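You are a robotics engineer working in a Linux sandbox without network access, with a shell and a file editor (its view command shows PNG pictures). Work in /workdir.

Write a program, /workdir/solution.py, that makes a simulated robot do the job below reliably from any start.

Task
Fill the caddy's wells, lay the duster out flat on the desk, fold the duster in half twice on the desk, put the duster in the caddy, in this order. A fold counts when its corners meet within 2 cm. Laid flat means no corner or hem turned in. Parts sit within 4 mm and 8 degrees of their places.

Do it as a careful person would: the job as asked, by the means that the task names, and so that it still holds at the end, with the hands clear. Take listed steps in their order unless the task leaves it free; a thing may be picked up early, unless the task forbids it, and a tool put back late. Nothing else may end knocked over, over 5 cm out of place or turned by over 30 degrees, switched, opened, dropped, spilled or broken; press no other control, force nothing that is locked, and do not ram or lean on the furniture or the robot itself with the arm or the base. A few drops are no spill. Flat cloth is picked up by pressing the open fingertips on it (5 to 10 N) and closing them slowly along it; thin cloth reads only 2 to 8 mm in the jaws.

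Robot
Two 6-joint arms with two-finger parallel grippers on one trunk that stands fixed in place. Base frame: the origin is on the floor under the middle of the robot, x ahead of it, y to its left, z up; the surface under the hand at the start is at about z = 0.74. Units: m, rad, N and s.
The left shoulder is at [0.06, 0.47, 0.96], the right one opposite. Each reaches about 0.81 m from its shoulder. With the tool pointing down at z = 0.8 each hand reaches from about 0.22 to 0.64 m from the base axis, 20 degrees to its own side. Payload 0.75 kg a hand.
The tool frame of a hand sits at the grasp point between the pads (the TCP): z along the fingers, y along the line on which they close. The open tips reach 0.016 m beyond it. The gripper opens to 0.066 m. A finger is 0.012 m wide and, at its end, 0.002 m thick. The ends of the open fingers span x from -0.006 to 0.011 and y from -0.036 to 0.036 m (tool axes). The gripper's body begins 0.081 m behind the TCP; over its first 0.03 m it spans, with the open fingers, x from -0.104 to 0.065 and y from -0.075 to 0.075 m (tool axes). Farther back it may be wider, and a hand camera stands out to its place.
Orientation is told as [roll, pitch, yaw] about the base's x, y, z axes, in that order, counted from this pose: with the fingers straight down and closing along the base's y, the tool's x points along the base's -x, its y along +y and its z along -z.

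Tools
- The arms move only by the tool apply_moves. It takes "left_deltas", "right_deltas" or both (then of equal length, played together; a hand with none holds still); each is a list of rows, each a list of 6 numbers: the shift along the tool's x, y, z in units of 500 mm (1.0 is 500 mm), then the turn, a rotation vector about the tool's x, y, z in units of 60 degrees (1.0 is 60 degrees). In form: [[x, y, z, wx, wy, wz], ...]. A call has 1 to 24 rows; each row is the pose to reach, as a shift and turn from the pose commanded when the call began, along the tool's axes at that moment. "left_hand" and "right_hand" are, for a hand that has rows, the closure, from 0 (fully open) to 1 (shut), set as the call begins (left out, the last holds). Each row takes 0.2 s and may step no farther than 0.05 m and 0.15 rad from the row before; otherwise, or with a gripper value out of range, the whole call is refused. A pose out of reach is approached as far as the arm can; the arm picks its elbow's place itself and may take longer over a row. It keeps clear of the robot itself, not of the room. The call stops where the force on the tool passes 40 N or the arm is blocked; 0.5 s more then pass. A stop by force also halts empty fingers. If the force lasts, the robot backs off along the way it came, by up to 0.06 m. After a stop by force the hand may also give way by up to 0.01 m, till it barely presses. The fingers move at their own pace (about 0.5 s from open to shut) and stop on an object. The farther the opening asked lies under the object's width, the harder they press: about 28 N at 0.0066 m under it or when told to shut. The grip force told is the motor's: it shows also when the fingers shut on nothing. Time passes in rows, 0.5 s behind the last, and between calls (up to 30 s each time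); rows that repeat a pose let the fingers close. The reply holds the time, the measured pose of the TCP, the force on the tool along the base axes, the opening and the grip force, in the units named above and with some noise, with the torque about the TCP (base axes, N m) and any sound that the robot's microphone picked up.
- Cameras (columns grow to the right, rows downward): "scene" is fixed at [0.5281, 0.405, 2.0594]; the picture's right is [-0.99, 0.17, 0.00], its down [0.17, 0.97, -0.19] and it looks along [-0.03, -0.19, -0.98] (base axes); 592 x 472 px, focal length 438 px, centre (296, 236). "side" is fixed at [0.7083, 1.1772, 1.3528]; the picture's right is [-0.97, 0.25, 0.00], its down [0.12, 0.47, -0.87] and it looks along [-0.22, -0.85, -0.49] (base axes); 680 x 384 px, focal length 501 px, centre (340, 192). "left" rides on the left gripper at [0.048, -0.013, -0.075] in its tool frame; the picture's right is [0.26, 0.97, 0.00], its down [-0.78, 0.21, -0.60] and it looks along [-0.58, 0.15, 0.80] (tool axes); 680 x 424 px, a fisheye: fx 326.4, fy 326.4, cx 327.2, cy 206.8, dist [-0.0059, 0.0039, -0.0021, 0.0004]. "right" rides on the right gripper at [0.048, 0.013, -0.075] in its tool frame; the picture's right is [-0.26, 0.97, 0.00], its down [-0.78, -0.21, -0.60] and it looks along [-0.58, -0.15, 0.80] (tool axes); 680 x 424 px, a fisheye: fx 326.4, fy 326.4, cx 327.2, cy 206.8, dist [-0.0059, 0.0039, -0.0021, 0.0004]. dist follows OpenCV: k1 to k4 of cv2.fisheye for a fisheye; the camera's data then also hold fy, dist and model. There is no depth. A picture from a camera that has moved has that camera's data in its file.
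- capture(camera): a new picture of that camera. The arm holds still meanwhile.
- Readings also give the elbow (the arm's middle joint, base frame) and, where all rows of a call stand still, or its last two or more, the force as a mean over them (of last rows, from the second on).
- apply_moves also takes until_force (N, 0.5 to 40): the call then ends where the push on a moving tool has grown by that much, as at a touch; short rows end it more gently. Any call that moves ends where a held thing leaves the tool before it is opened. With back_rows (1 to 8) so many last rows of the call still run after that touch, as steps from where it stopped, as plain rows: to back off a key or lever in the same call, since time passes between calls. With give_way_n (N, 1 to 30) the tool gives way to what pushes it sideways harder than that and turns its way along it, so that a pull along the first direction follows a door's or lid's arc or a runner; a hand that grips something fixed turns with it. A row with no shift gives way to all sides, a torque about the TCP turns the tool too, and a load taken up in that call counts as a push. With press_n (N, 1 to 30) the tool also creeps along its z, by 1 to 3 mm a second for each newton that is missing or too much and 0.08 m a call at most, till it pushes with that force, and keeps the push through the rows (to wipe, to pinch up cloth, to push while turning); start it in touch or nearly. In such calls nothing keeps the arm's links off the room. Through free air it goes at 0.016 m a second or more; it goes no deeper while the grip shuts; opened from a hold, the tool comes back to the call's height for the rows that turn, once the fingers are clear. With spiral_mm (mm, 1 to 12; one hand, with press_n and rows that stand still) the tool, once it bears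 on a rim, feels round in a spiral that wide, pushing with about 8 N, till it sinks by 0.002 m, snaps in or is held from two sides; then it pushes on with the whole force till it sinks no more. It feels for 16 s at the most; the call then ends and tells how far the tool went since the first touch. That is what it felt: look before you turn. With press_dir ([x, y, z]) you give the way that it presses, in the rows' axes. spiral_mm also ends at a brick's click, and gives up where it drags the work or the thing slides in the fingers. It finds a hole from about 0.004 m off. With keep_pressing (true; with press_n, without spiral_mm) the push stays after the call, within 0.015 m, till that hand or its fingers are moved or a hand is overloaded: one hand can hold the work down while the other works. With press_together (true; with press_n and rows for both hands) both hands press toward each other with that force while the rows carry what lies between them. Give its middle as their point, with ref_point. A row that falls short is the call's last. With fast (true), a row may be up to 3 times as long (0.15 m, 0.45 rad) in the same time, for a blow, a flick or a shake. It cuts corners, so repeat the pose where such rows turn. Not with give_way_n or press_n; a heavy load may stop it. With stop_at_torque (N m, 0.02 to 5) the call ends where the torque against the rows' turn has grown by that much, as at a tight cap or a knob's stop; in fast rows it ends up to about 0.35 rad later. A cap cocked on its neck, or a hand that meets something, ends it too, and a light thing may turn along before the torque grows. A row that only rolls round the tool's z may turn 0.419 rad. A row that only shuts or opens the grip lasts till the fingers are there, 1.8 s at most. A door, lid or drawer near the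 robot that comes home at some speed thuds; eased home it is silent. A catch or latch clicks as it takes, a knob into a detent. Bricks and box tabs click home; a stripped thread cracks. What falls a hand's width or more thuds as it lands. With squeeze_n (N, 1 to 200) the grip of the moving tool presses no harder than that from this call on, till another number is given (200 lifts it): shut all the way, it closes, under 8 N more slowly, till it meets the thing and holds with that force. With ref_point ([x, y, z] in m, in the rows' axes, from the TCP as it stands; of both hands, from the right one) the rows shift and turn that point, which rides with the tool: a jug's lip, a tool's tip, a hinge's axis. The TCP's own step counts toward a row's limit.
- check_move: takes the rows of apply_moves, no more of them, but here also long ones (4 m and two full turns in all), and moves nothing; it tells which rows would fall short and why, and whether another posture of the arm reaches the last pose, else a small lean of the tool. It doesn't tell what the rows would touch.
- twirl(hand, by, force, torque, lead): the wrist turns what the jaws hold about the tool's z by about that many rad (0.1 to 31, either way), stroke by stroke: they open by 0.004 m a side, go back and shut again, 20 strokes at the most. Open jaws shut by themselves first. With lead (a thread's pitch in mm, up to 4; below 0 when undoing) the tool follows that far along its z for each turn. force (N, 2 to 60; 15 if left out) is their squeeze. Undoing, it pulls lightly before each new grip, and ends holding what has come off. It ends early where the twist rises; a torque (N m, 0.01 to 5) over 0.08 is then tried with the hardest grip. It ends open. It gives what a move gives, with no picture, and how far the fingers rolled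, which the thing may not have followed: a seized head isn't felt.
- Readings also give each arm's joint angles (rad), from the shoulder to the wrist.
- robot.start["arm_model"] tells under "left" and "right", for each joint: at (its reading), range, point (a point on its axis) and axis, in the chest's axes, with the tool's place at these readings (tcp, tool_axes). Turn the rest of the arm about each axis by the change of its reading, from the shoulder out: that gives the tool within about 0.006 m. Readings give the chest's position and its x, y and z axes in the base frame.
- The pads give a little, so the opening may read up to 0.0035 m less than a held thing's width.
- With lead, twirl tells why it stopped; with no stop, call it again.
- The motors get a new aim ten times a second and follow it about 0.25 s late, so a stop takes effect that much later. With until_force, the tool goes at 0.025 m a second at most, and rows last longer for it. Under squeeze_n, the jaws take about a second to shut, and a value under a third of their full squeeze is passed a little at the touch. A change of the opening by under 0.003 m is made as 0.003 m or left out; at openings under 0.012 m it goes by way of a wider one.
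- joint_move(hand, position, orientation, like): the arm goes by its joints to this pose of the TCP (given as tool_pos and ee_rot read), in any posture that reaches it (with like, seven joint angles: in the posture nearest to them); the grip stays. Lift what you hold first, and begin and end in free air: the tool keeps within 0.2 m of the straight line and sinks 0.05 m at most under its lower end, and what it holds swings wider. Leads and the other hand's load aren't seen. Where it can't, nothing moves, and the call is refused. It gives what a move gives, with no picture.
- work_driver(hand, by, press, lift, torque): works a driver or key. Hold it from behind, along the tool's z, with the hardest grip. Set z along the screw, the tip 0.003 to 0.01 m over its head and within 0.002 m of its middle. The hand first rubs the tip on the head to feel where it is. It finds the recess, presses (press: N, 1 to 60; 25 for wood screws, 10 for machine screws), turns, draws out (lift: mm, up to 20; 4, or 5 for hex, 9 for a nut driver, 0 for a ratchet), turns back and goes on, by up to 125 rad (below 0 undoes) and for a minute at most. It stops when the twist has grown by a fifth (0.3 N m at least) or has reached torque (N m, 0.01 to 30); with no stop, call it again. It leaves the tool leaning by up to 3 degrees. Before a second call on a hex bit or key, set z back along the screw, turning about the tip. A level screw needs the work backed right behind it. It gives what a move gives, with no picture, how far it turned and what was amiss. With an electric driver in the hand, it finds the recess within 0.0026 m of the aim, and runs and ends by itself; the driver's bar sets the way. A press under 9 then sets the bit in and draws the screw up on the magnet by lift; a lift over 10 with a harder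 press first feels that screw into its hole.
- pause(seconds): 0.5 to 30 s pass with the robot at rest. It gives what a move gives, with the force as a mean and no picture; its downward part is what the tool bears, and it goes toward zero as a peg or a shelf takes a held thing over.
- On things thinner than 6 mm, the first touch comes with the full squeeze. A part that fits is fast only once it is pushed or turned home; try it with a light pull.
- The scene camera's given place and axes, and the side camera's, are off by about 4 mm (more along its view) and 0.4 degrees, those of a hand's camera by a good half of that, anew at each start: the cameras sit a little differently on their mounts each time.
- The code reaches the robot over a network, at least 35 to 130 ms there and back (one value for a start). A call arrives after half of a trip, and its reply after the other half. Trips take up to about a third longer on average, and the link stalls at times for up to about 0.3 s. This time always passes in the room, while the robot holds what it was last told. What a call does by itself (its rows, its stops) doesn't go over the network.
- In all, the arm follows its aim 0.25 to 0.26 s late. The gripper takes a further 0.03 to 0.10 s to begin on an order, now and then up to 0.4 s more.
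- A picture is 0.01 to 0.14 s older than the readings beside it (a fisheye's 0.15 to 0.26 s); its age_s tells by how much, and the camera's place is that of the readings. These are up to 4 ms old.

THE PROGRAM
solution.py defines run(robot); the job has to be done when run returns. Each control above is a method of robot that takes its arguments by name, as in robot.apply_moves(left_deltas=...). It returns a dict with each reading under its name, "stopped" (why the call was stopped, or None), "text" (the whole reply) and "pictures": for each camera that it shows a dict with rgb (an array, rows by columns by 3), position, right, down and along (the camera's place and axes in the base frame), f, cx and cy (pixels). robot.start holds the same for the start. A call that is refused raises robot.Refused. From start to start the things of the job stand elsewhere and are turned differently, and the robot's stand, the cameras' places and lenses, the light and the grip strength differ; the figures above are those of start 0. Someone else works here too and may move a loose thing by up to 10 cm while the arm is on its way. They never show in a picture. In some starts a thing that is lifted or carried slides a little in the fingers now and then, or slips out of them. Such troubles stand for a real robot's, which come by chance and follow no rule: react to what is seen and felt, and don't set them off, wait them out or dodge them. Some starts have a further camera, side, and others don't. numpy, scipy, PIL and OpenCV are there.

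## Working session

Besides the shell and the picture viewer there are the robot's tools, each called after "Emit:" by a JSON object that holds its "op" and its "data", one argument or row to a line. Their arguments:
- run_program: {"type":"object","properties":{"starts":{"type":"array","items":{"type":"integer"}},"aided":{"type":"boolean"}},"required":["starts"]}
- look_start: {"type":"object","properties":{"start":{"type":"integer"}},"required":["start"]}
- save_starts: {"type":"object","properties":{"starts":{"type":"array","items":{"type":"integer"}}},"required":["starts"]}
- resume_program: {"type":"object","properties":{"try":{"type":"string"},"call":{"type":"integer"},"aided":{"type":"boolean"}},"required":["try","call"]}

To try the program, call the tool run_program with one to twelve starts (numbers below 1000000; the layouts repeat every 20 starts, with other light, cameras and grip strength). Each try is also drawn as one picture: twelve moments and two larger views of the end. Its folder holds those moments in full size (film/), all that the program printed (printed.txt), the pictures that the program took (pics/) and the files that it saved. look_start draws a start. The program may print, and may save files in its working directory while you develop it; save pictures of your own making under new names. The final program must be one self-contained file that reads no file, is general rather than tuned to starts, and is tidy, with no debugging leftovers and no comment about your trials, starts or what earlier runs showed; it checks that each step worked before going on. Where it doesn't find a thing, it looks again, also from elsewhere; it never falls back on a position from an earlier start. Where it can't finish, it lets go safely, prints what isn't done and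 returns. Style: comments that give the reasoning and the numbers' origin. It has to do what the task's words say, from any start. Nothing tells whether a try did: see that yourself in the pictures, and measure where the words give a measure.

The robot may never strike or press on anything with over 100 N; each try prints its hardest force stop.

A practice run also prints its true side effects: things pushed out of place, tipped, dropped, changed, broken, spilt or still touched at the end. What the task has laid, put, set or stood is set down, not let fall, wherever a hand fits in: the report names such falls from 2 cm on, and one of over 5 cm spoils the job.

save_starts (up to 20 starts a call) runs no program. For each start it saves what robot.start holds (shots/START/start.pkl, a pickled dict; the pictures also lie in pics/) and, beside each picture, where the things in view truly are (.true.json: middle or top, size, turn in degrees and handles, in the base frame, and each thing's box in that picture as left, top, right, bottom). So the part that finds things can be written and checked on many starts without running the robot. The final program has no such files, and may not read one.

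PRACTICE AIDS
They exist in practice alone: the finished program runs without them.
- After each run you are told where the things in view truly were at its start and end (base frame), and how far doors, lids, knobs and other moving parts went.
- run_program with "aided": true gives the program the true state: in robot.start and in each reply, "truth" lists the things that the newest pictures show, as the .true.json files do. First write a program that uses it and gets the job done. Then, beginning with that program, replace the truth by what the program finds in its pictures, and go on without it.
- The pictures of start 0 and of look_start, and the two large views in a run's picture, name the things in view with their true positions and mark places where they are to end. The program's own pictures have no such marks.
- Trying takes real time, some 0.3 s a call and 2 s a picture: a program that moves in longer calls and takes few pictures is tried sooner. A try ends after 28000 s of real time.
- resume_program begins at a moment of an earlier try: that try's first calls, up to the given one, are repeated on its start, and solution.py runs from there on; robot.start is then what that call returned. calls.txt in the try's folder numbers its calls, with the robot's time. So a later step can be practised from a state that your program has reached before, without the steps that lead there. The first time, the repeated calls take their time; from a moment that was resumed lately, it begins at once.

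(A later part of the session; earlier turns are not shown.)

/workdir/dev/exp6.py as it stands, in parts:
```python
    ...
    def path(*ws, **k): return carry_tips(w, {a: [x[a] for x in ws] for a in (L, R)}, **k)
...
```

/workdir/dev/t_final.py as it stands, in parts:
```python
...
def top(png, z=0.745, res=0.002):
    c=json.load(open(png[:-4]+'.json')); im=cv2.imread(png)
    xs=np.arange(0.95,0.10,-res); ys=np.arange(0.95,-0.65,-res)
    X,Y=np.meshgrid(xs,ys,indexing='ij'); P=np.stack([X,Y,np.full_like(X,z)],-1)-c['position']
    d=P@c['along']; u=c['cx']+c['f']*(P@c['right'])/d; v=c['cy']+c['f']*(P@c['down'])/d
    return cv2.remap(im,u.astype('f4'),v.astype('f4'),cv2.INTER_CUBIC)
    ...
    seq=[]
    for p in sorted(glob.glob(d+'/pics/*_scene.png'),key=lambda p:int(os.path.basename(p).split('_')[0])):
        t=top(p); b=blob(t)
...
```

View /tmp/final_a.png

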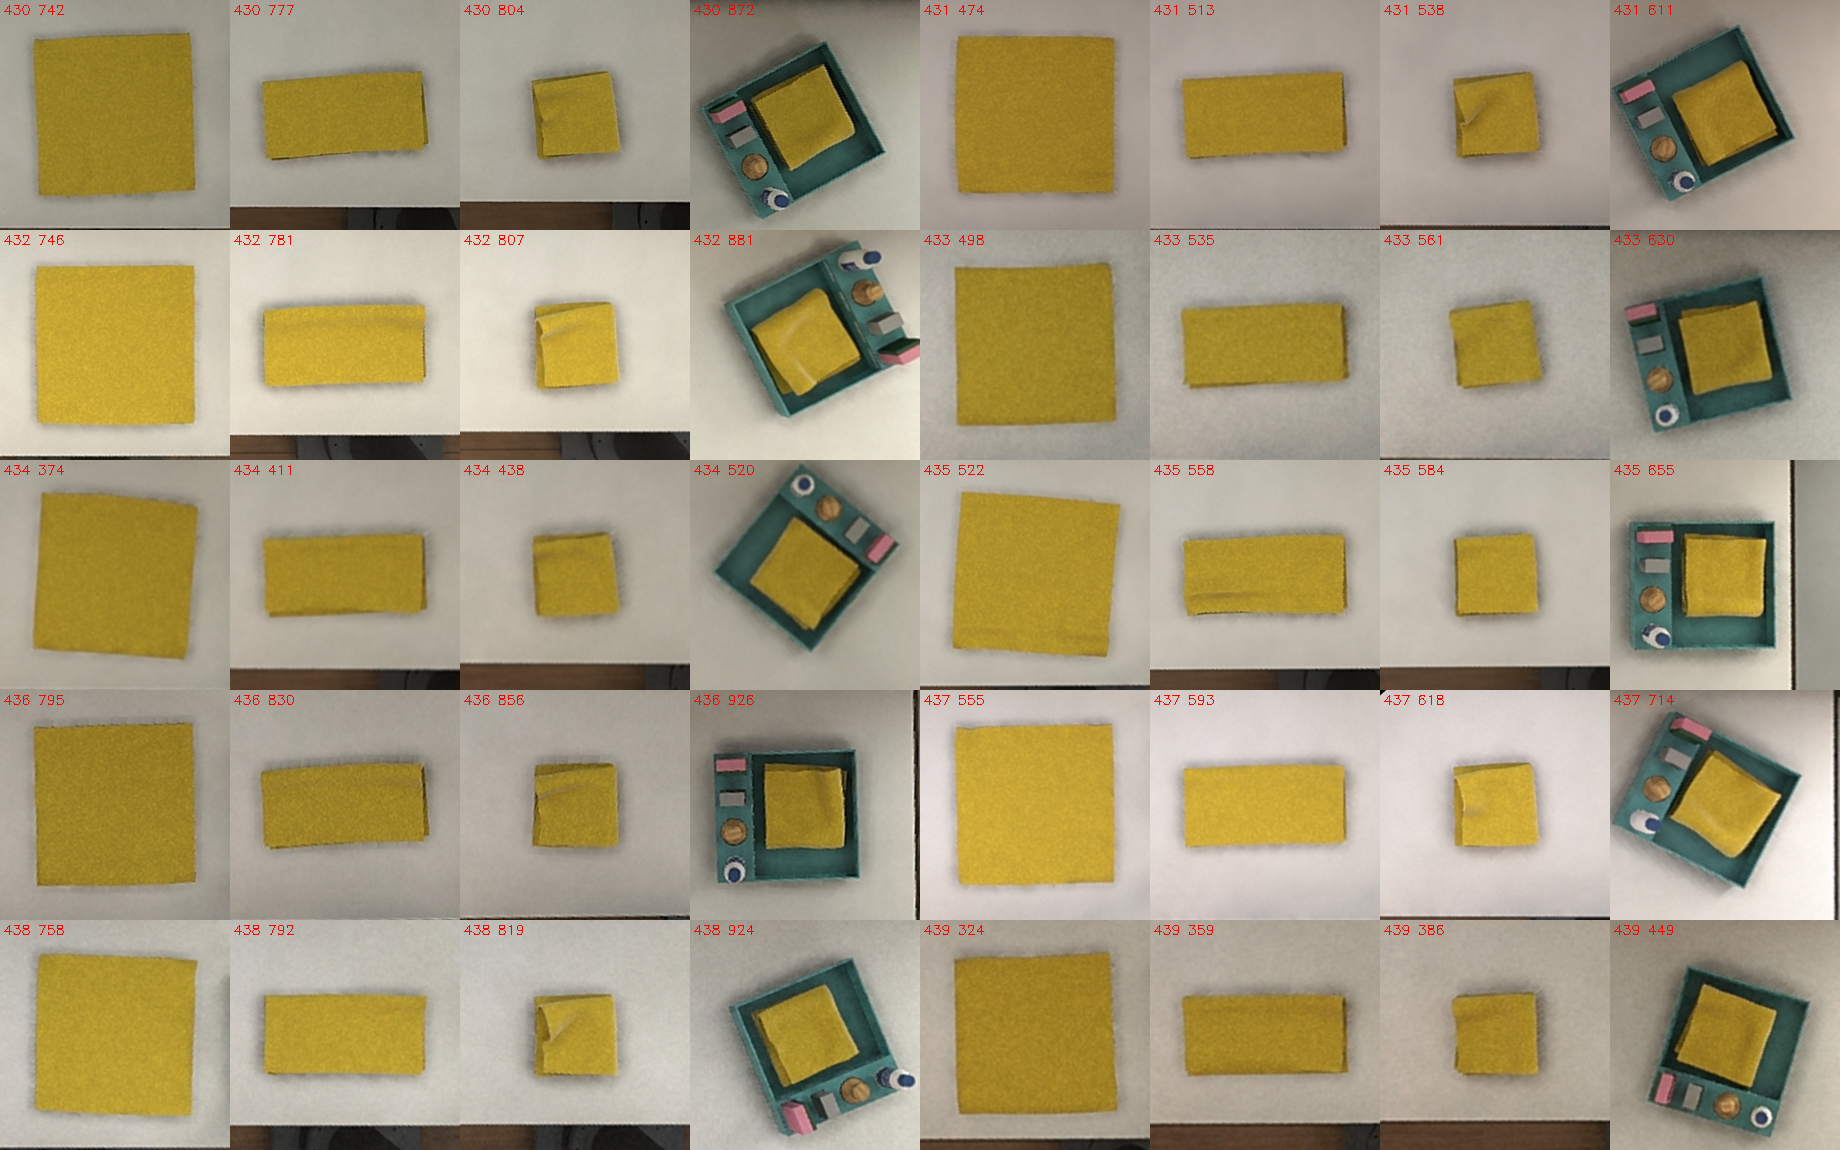

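View /tmp/final_b.png

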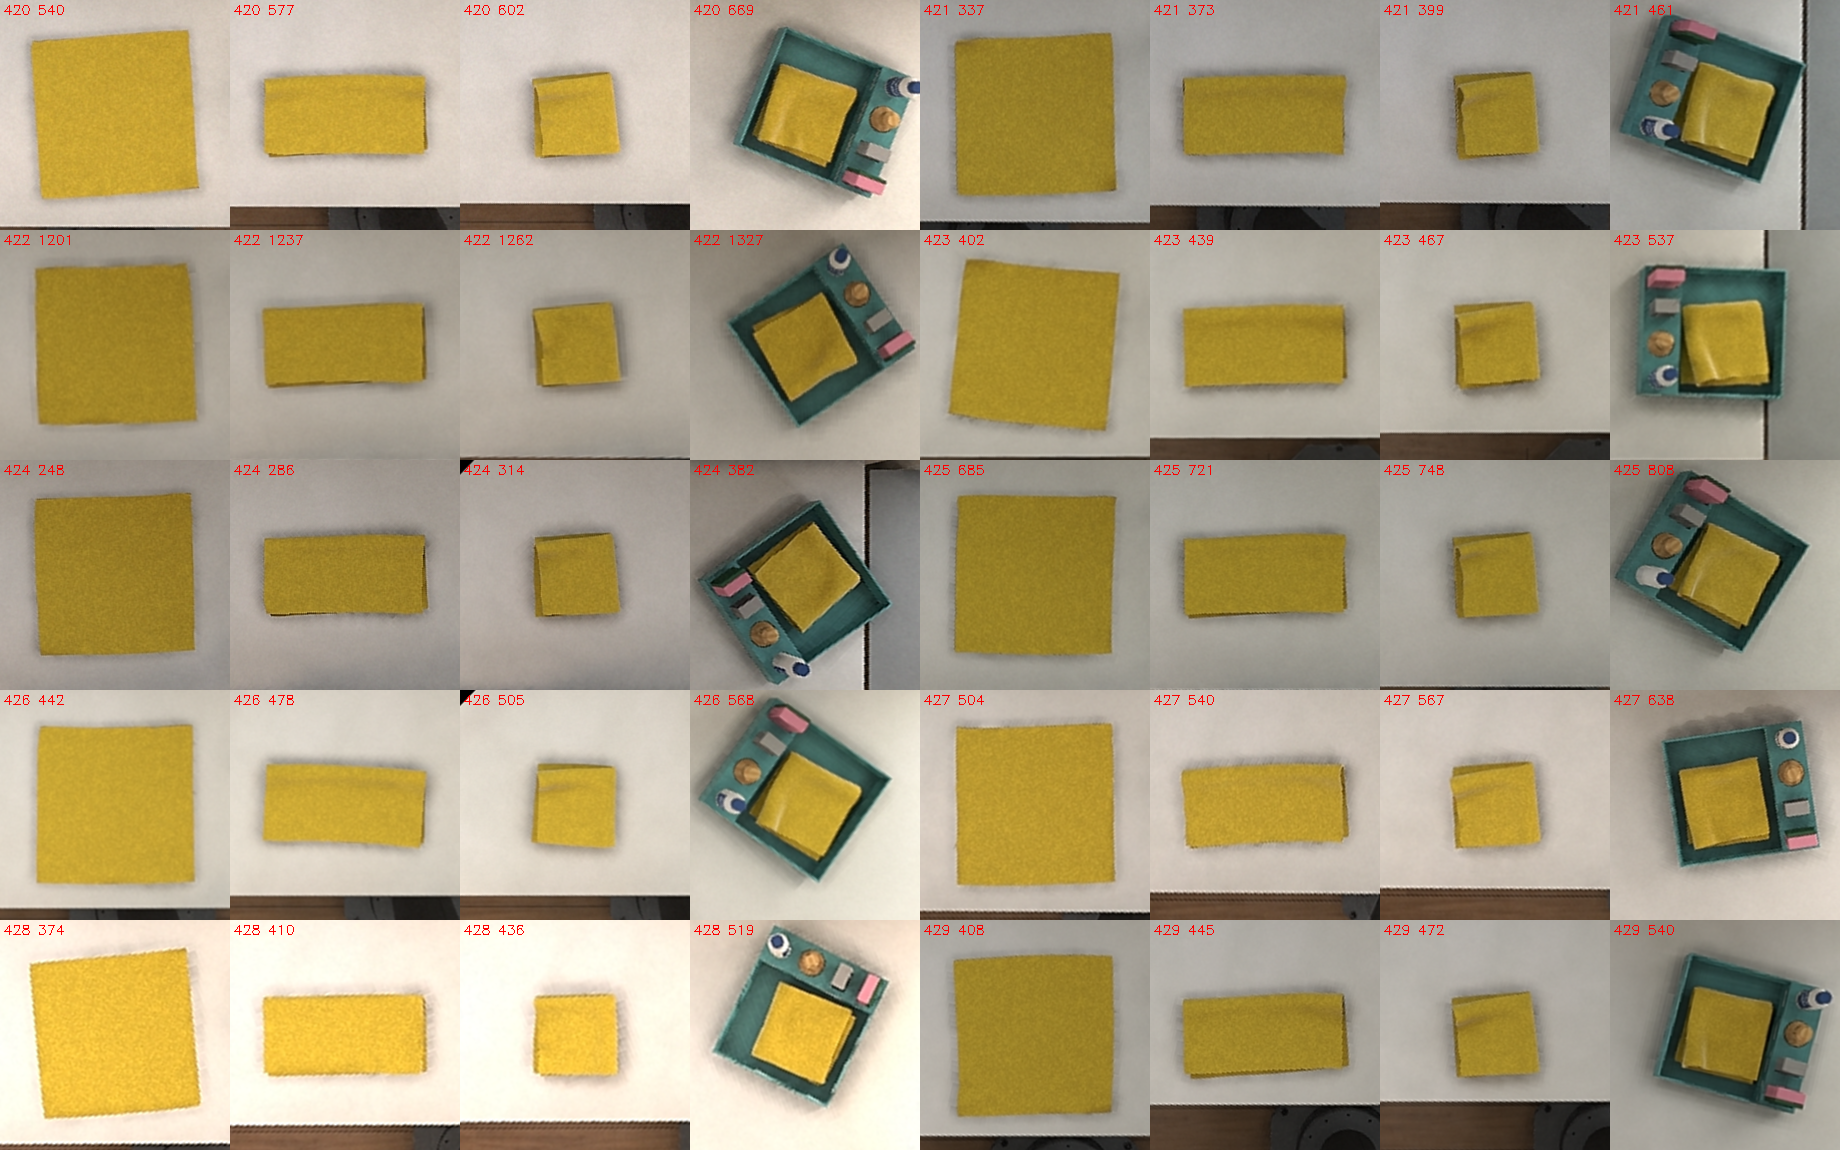

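```bash
cd /workdir; cat > /tmp/seq.py <<'E'
import sys, glob, os, json, numpy as np, cv2
src=open('dev/t_final.py').read().split('rows=[]')[0]; exec(src)
d=sys.argv[1]; tiles=[]
for p in sorted(glob.glob(d+'/pics/*_scene.png'),key=lambda p:int(os.path.basename(p).split('_')[0]))[:66]:
    t=cv2.resize(top(p)[:, 150:750],None,fx=.45,fy=.45,interpolation=cv2.INTER_AREA); cv2.putText(t,os.path.basename(p)[:-10],(3,14),0,.5,(0,0,255),1); tiles.append(t)
while len(tiles)%7: tiles.append(np.zeros_like(tiles[0]))
cv2.imwrite('/tmp/seq.png',np.vstack([np.hstack(tiles[i:i+7]) for i in range(0,len(tiles),7)]))
E
python3 /tmp/seq.py runs/050_start432
```

```text
(no output)
```

View /tmp/seq.png

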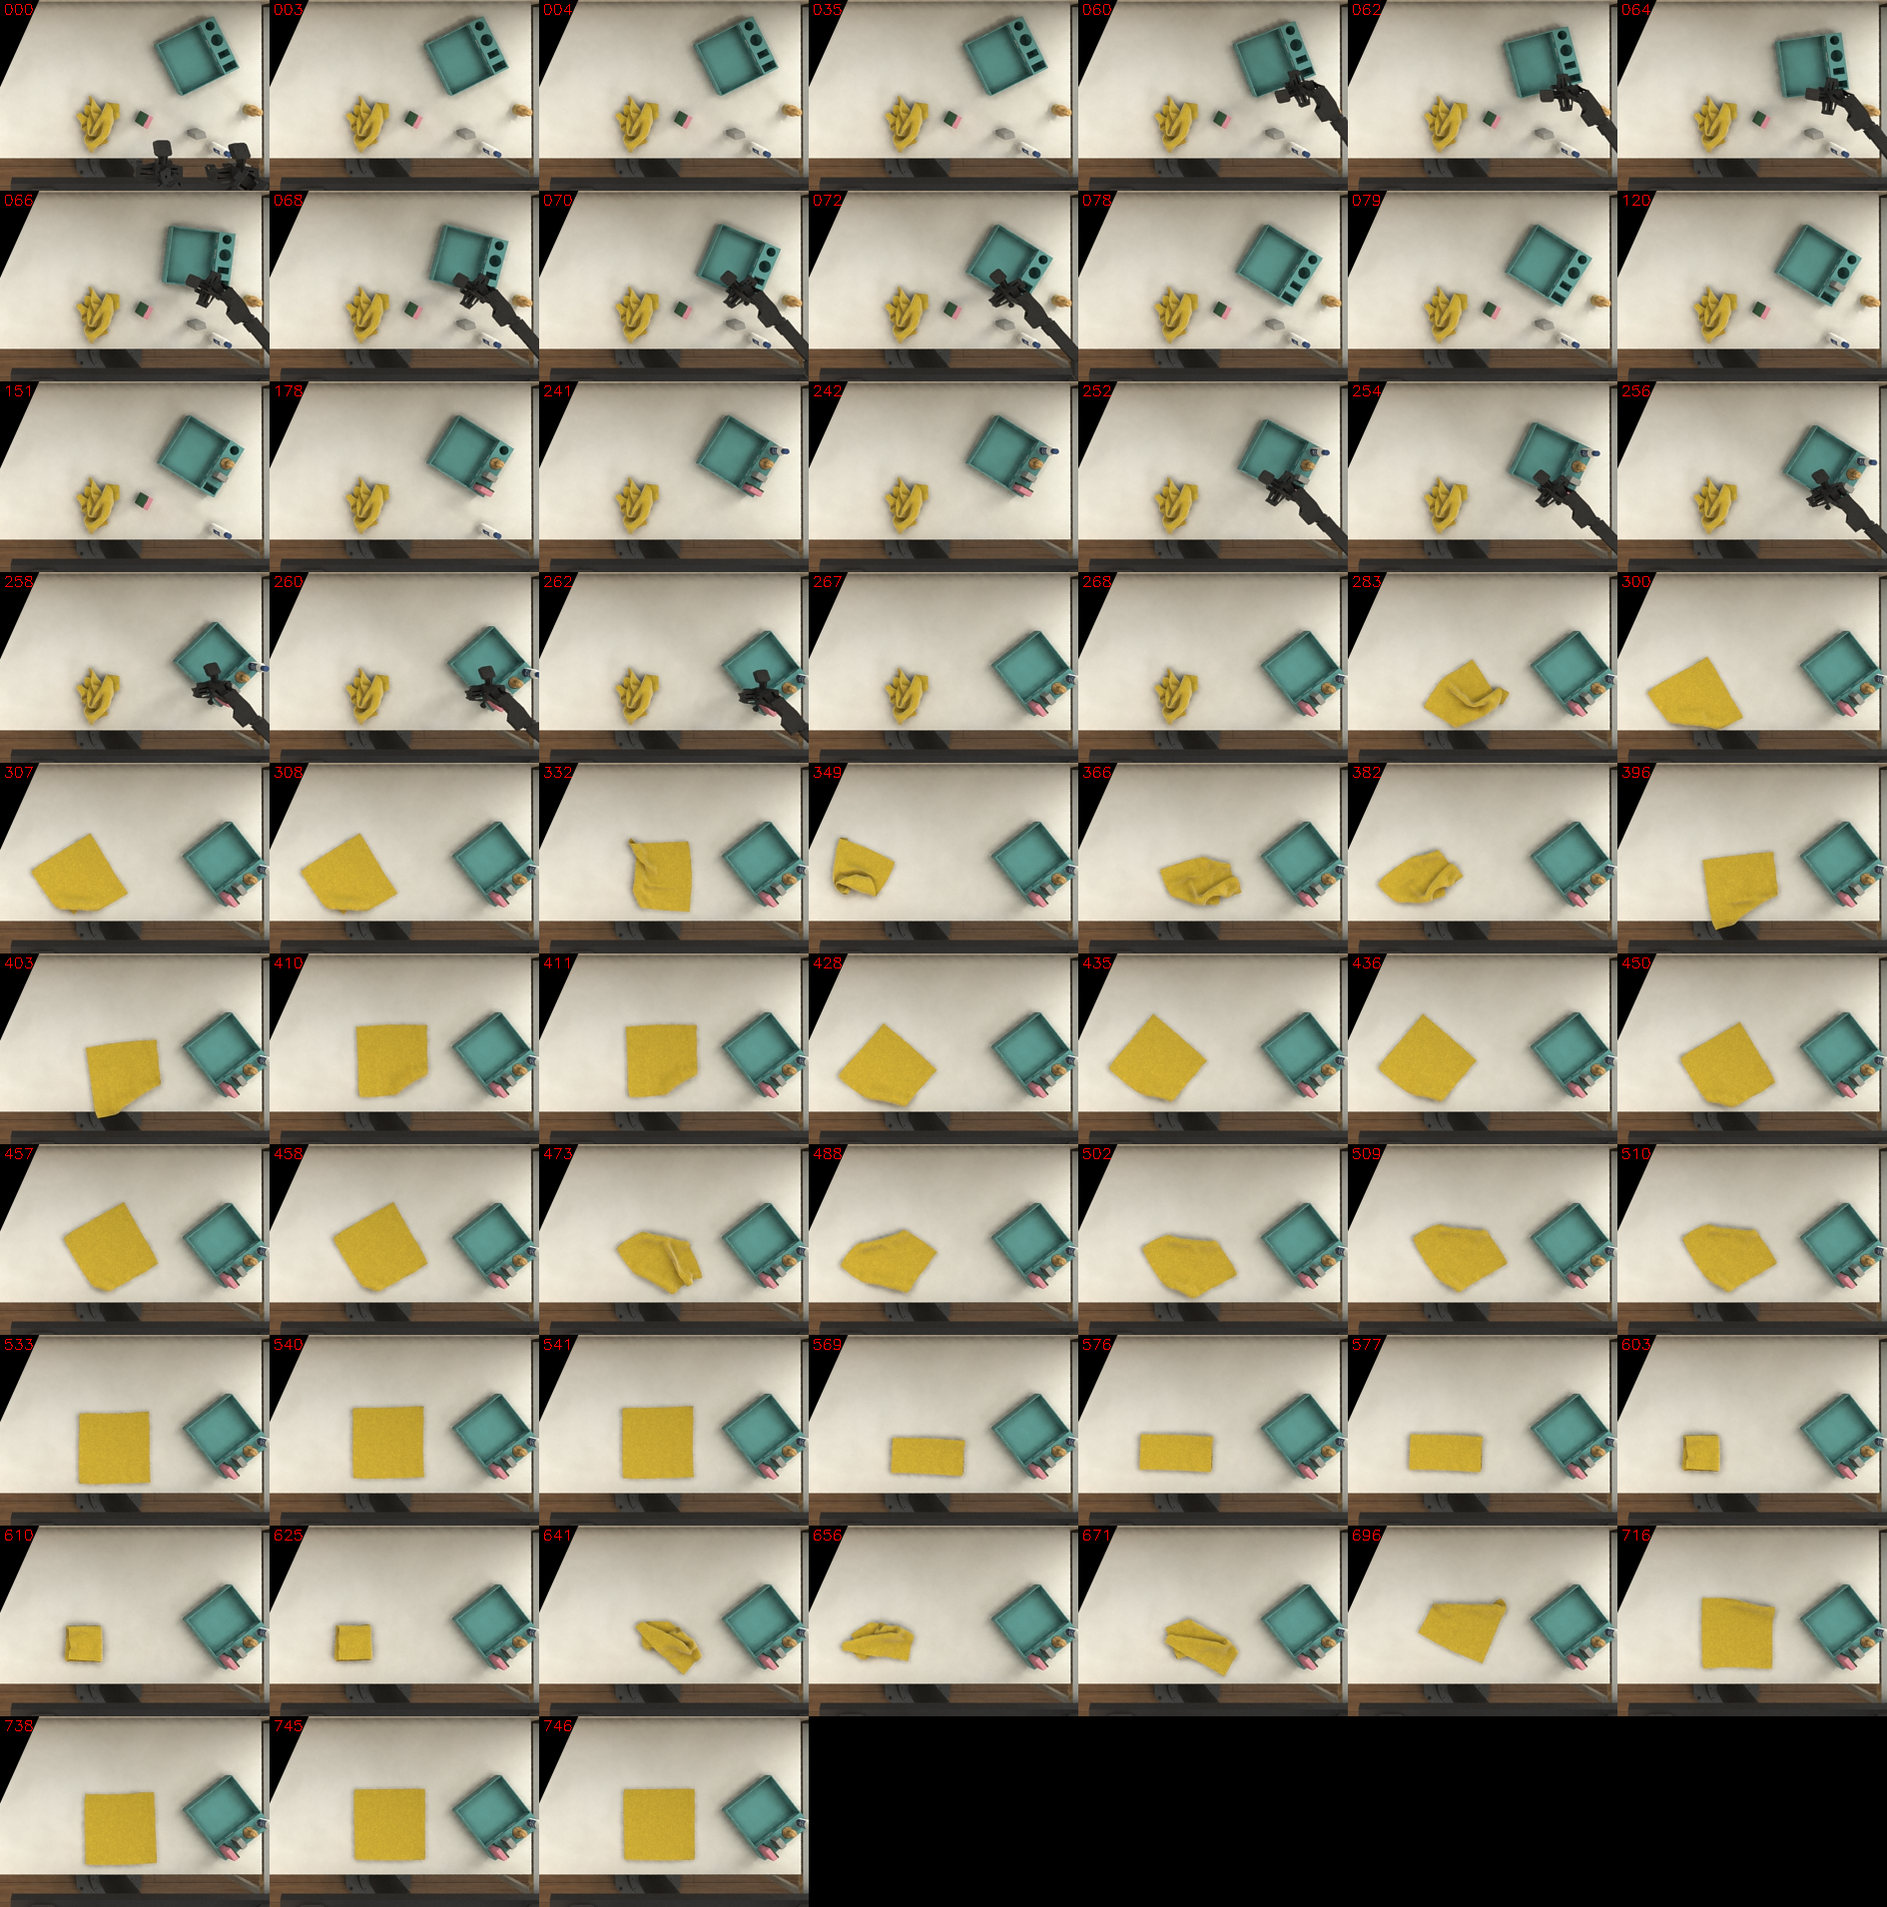

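```bash
cd /workdir; cmp solution.py runs/050_start439/solution.py && cmp solution.py runs/049_start420/solution.py && echo "identical to the tried file"; grep -n "^import\|^from" solution.py; echo "-- io/debug:"; grep -n "open(\|pickle\|truth\|imwrite\|imread\|np.load\|np.save\|print(" solution.py; echo "-- trial talk:"; grep -n -i "trial\|earlier run\|start [0-9]\|practice\|debug\|TODO" solution.py; sed -n 1,22p solution.py
```

```text
identical to the tried file
8:import copy
9:import itertools
11:import cv2
12:import numpy as np
13:from scipy.spatial.transform import Rotation
-- io/debug:
2613:            print(f"Not done in full: the duster's corners are {self.gap * 100:.1f} cm apart.")
2651:            print(f"Not done: {'; '.join(name for name, *_ in steps[k:])} ({trouble}).")
2654:        print(f"Not done: putting the caddy back ({trouble}).")
-- trial talk:
"""Fill the caddy's wells, spread the duster, fold it twice and lay it in the caddy.

The arms are soft and the cameras sit a little off, so both are first calibrated on the desk and
the caddy, and every grasp is aimed with the camera of the hand that makes it. Each step is checked
in a picture. A duster whose corners don't meet is shaken out, spread and folded again.
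Units are m, rad and N, in the base frame unless said otherwise.
"""
import copy
import itertools

import cv2
import numpy as np
from scipy.spatial.transform import Rotation

# ---------------------------------------------------------------------------------------------
# Geometry. Poses are 4 x 4 matrices, lengths are in m, angles in rad.
# ---------------------------------------------------------------------------------------------
UP = np.array([0.0, 0.0, 1.0])
DOWN_AXES = np.diag([-1.0, 1.0, -1.0])      # the tool's axes at roll = pitch = yaw = 0
DESK_Z = 0.74
```

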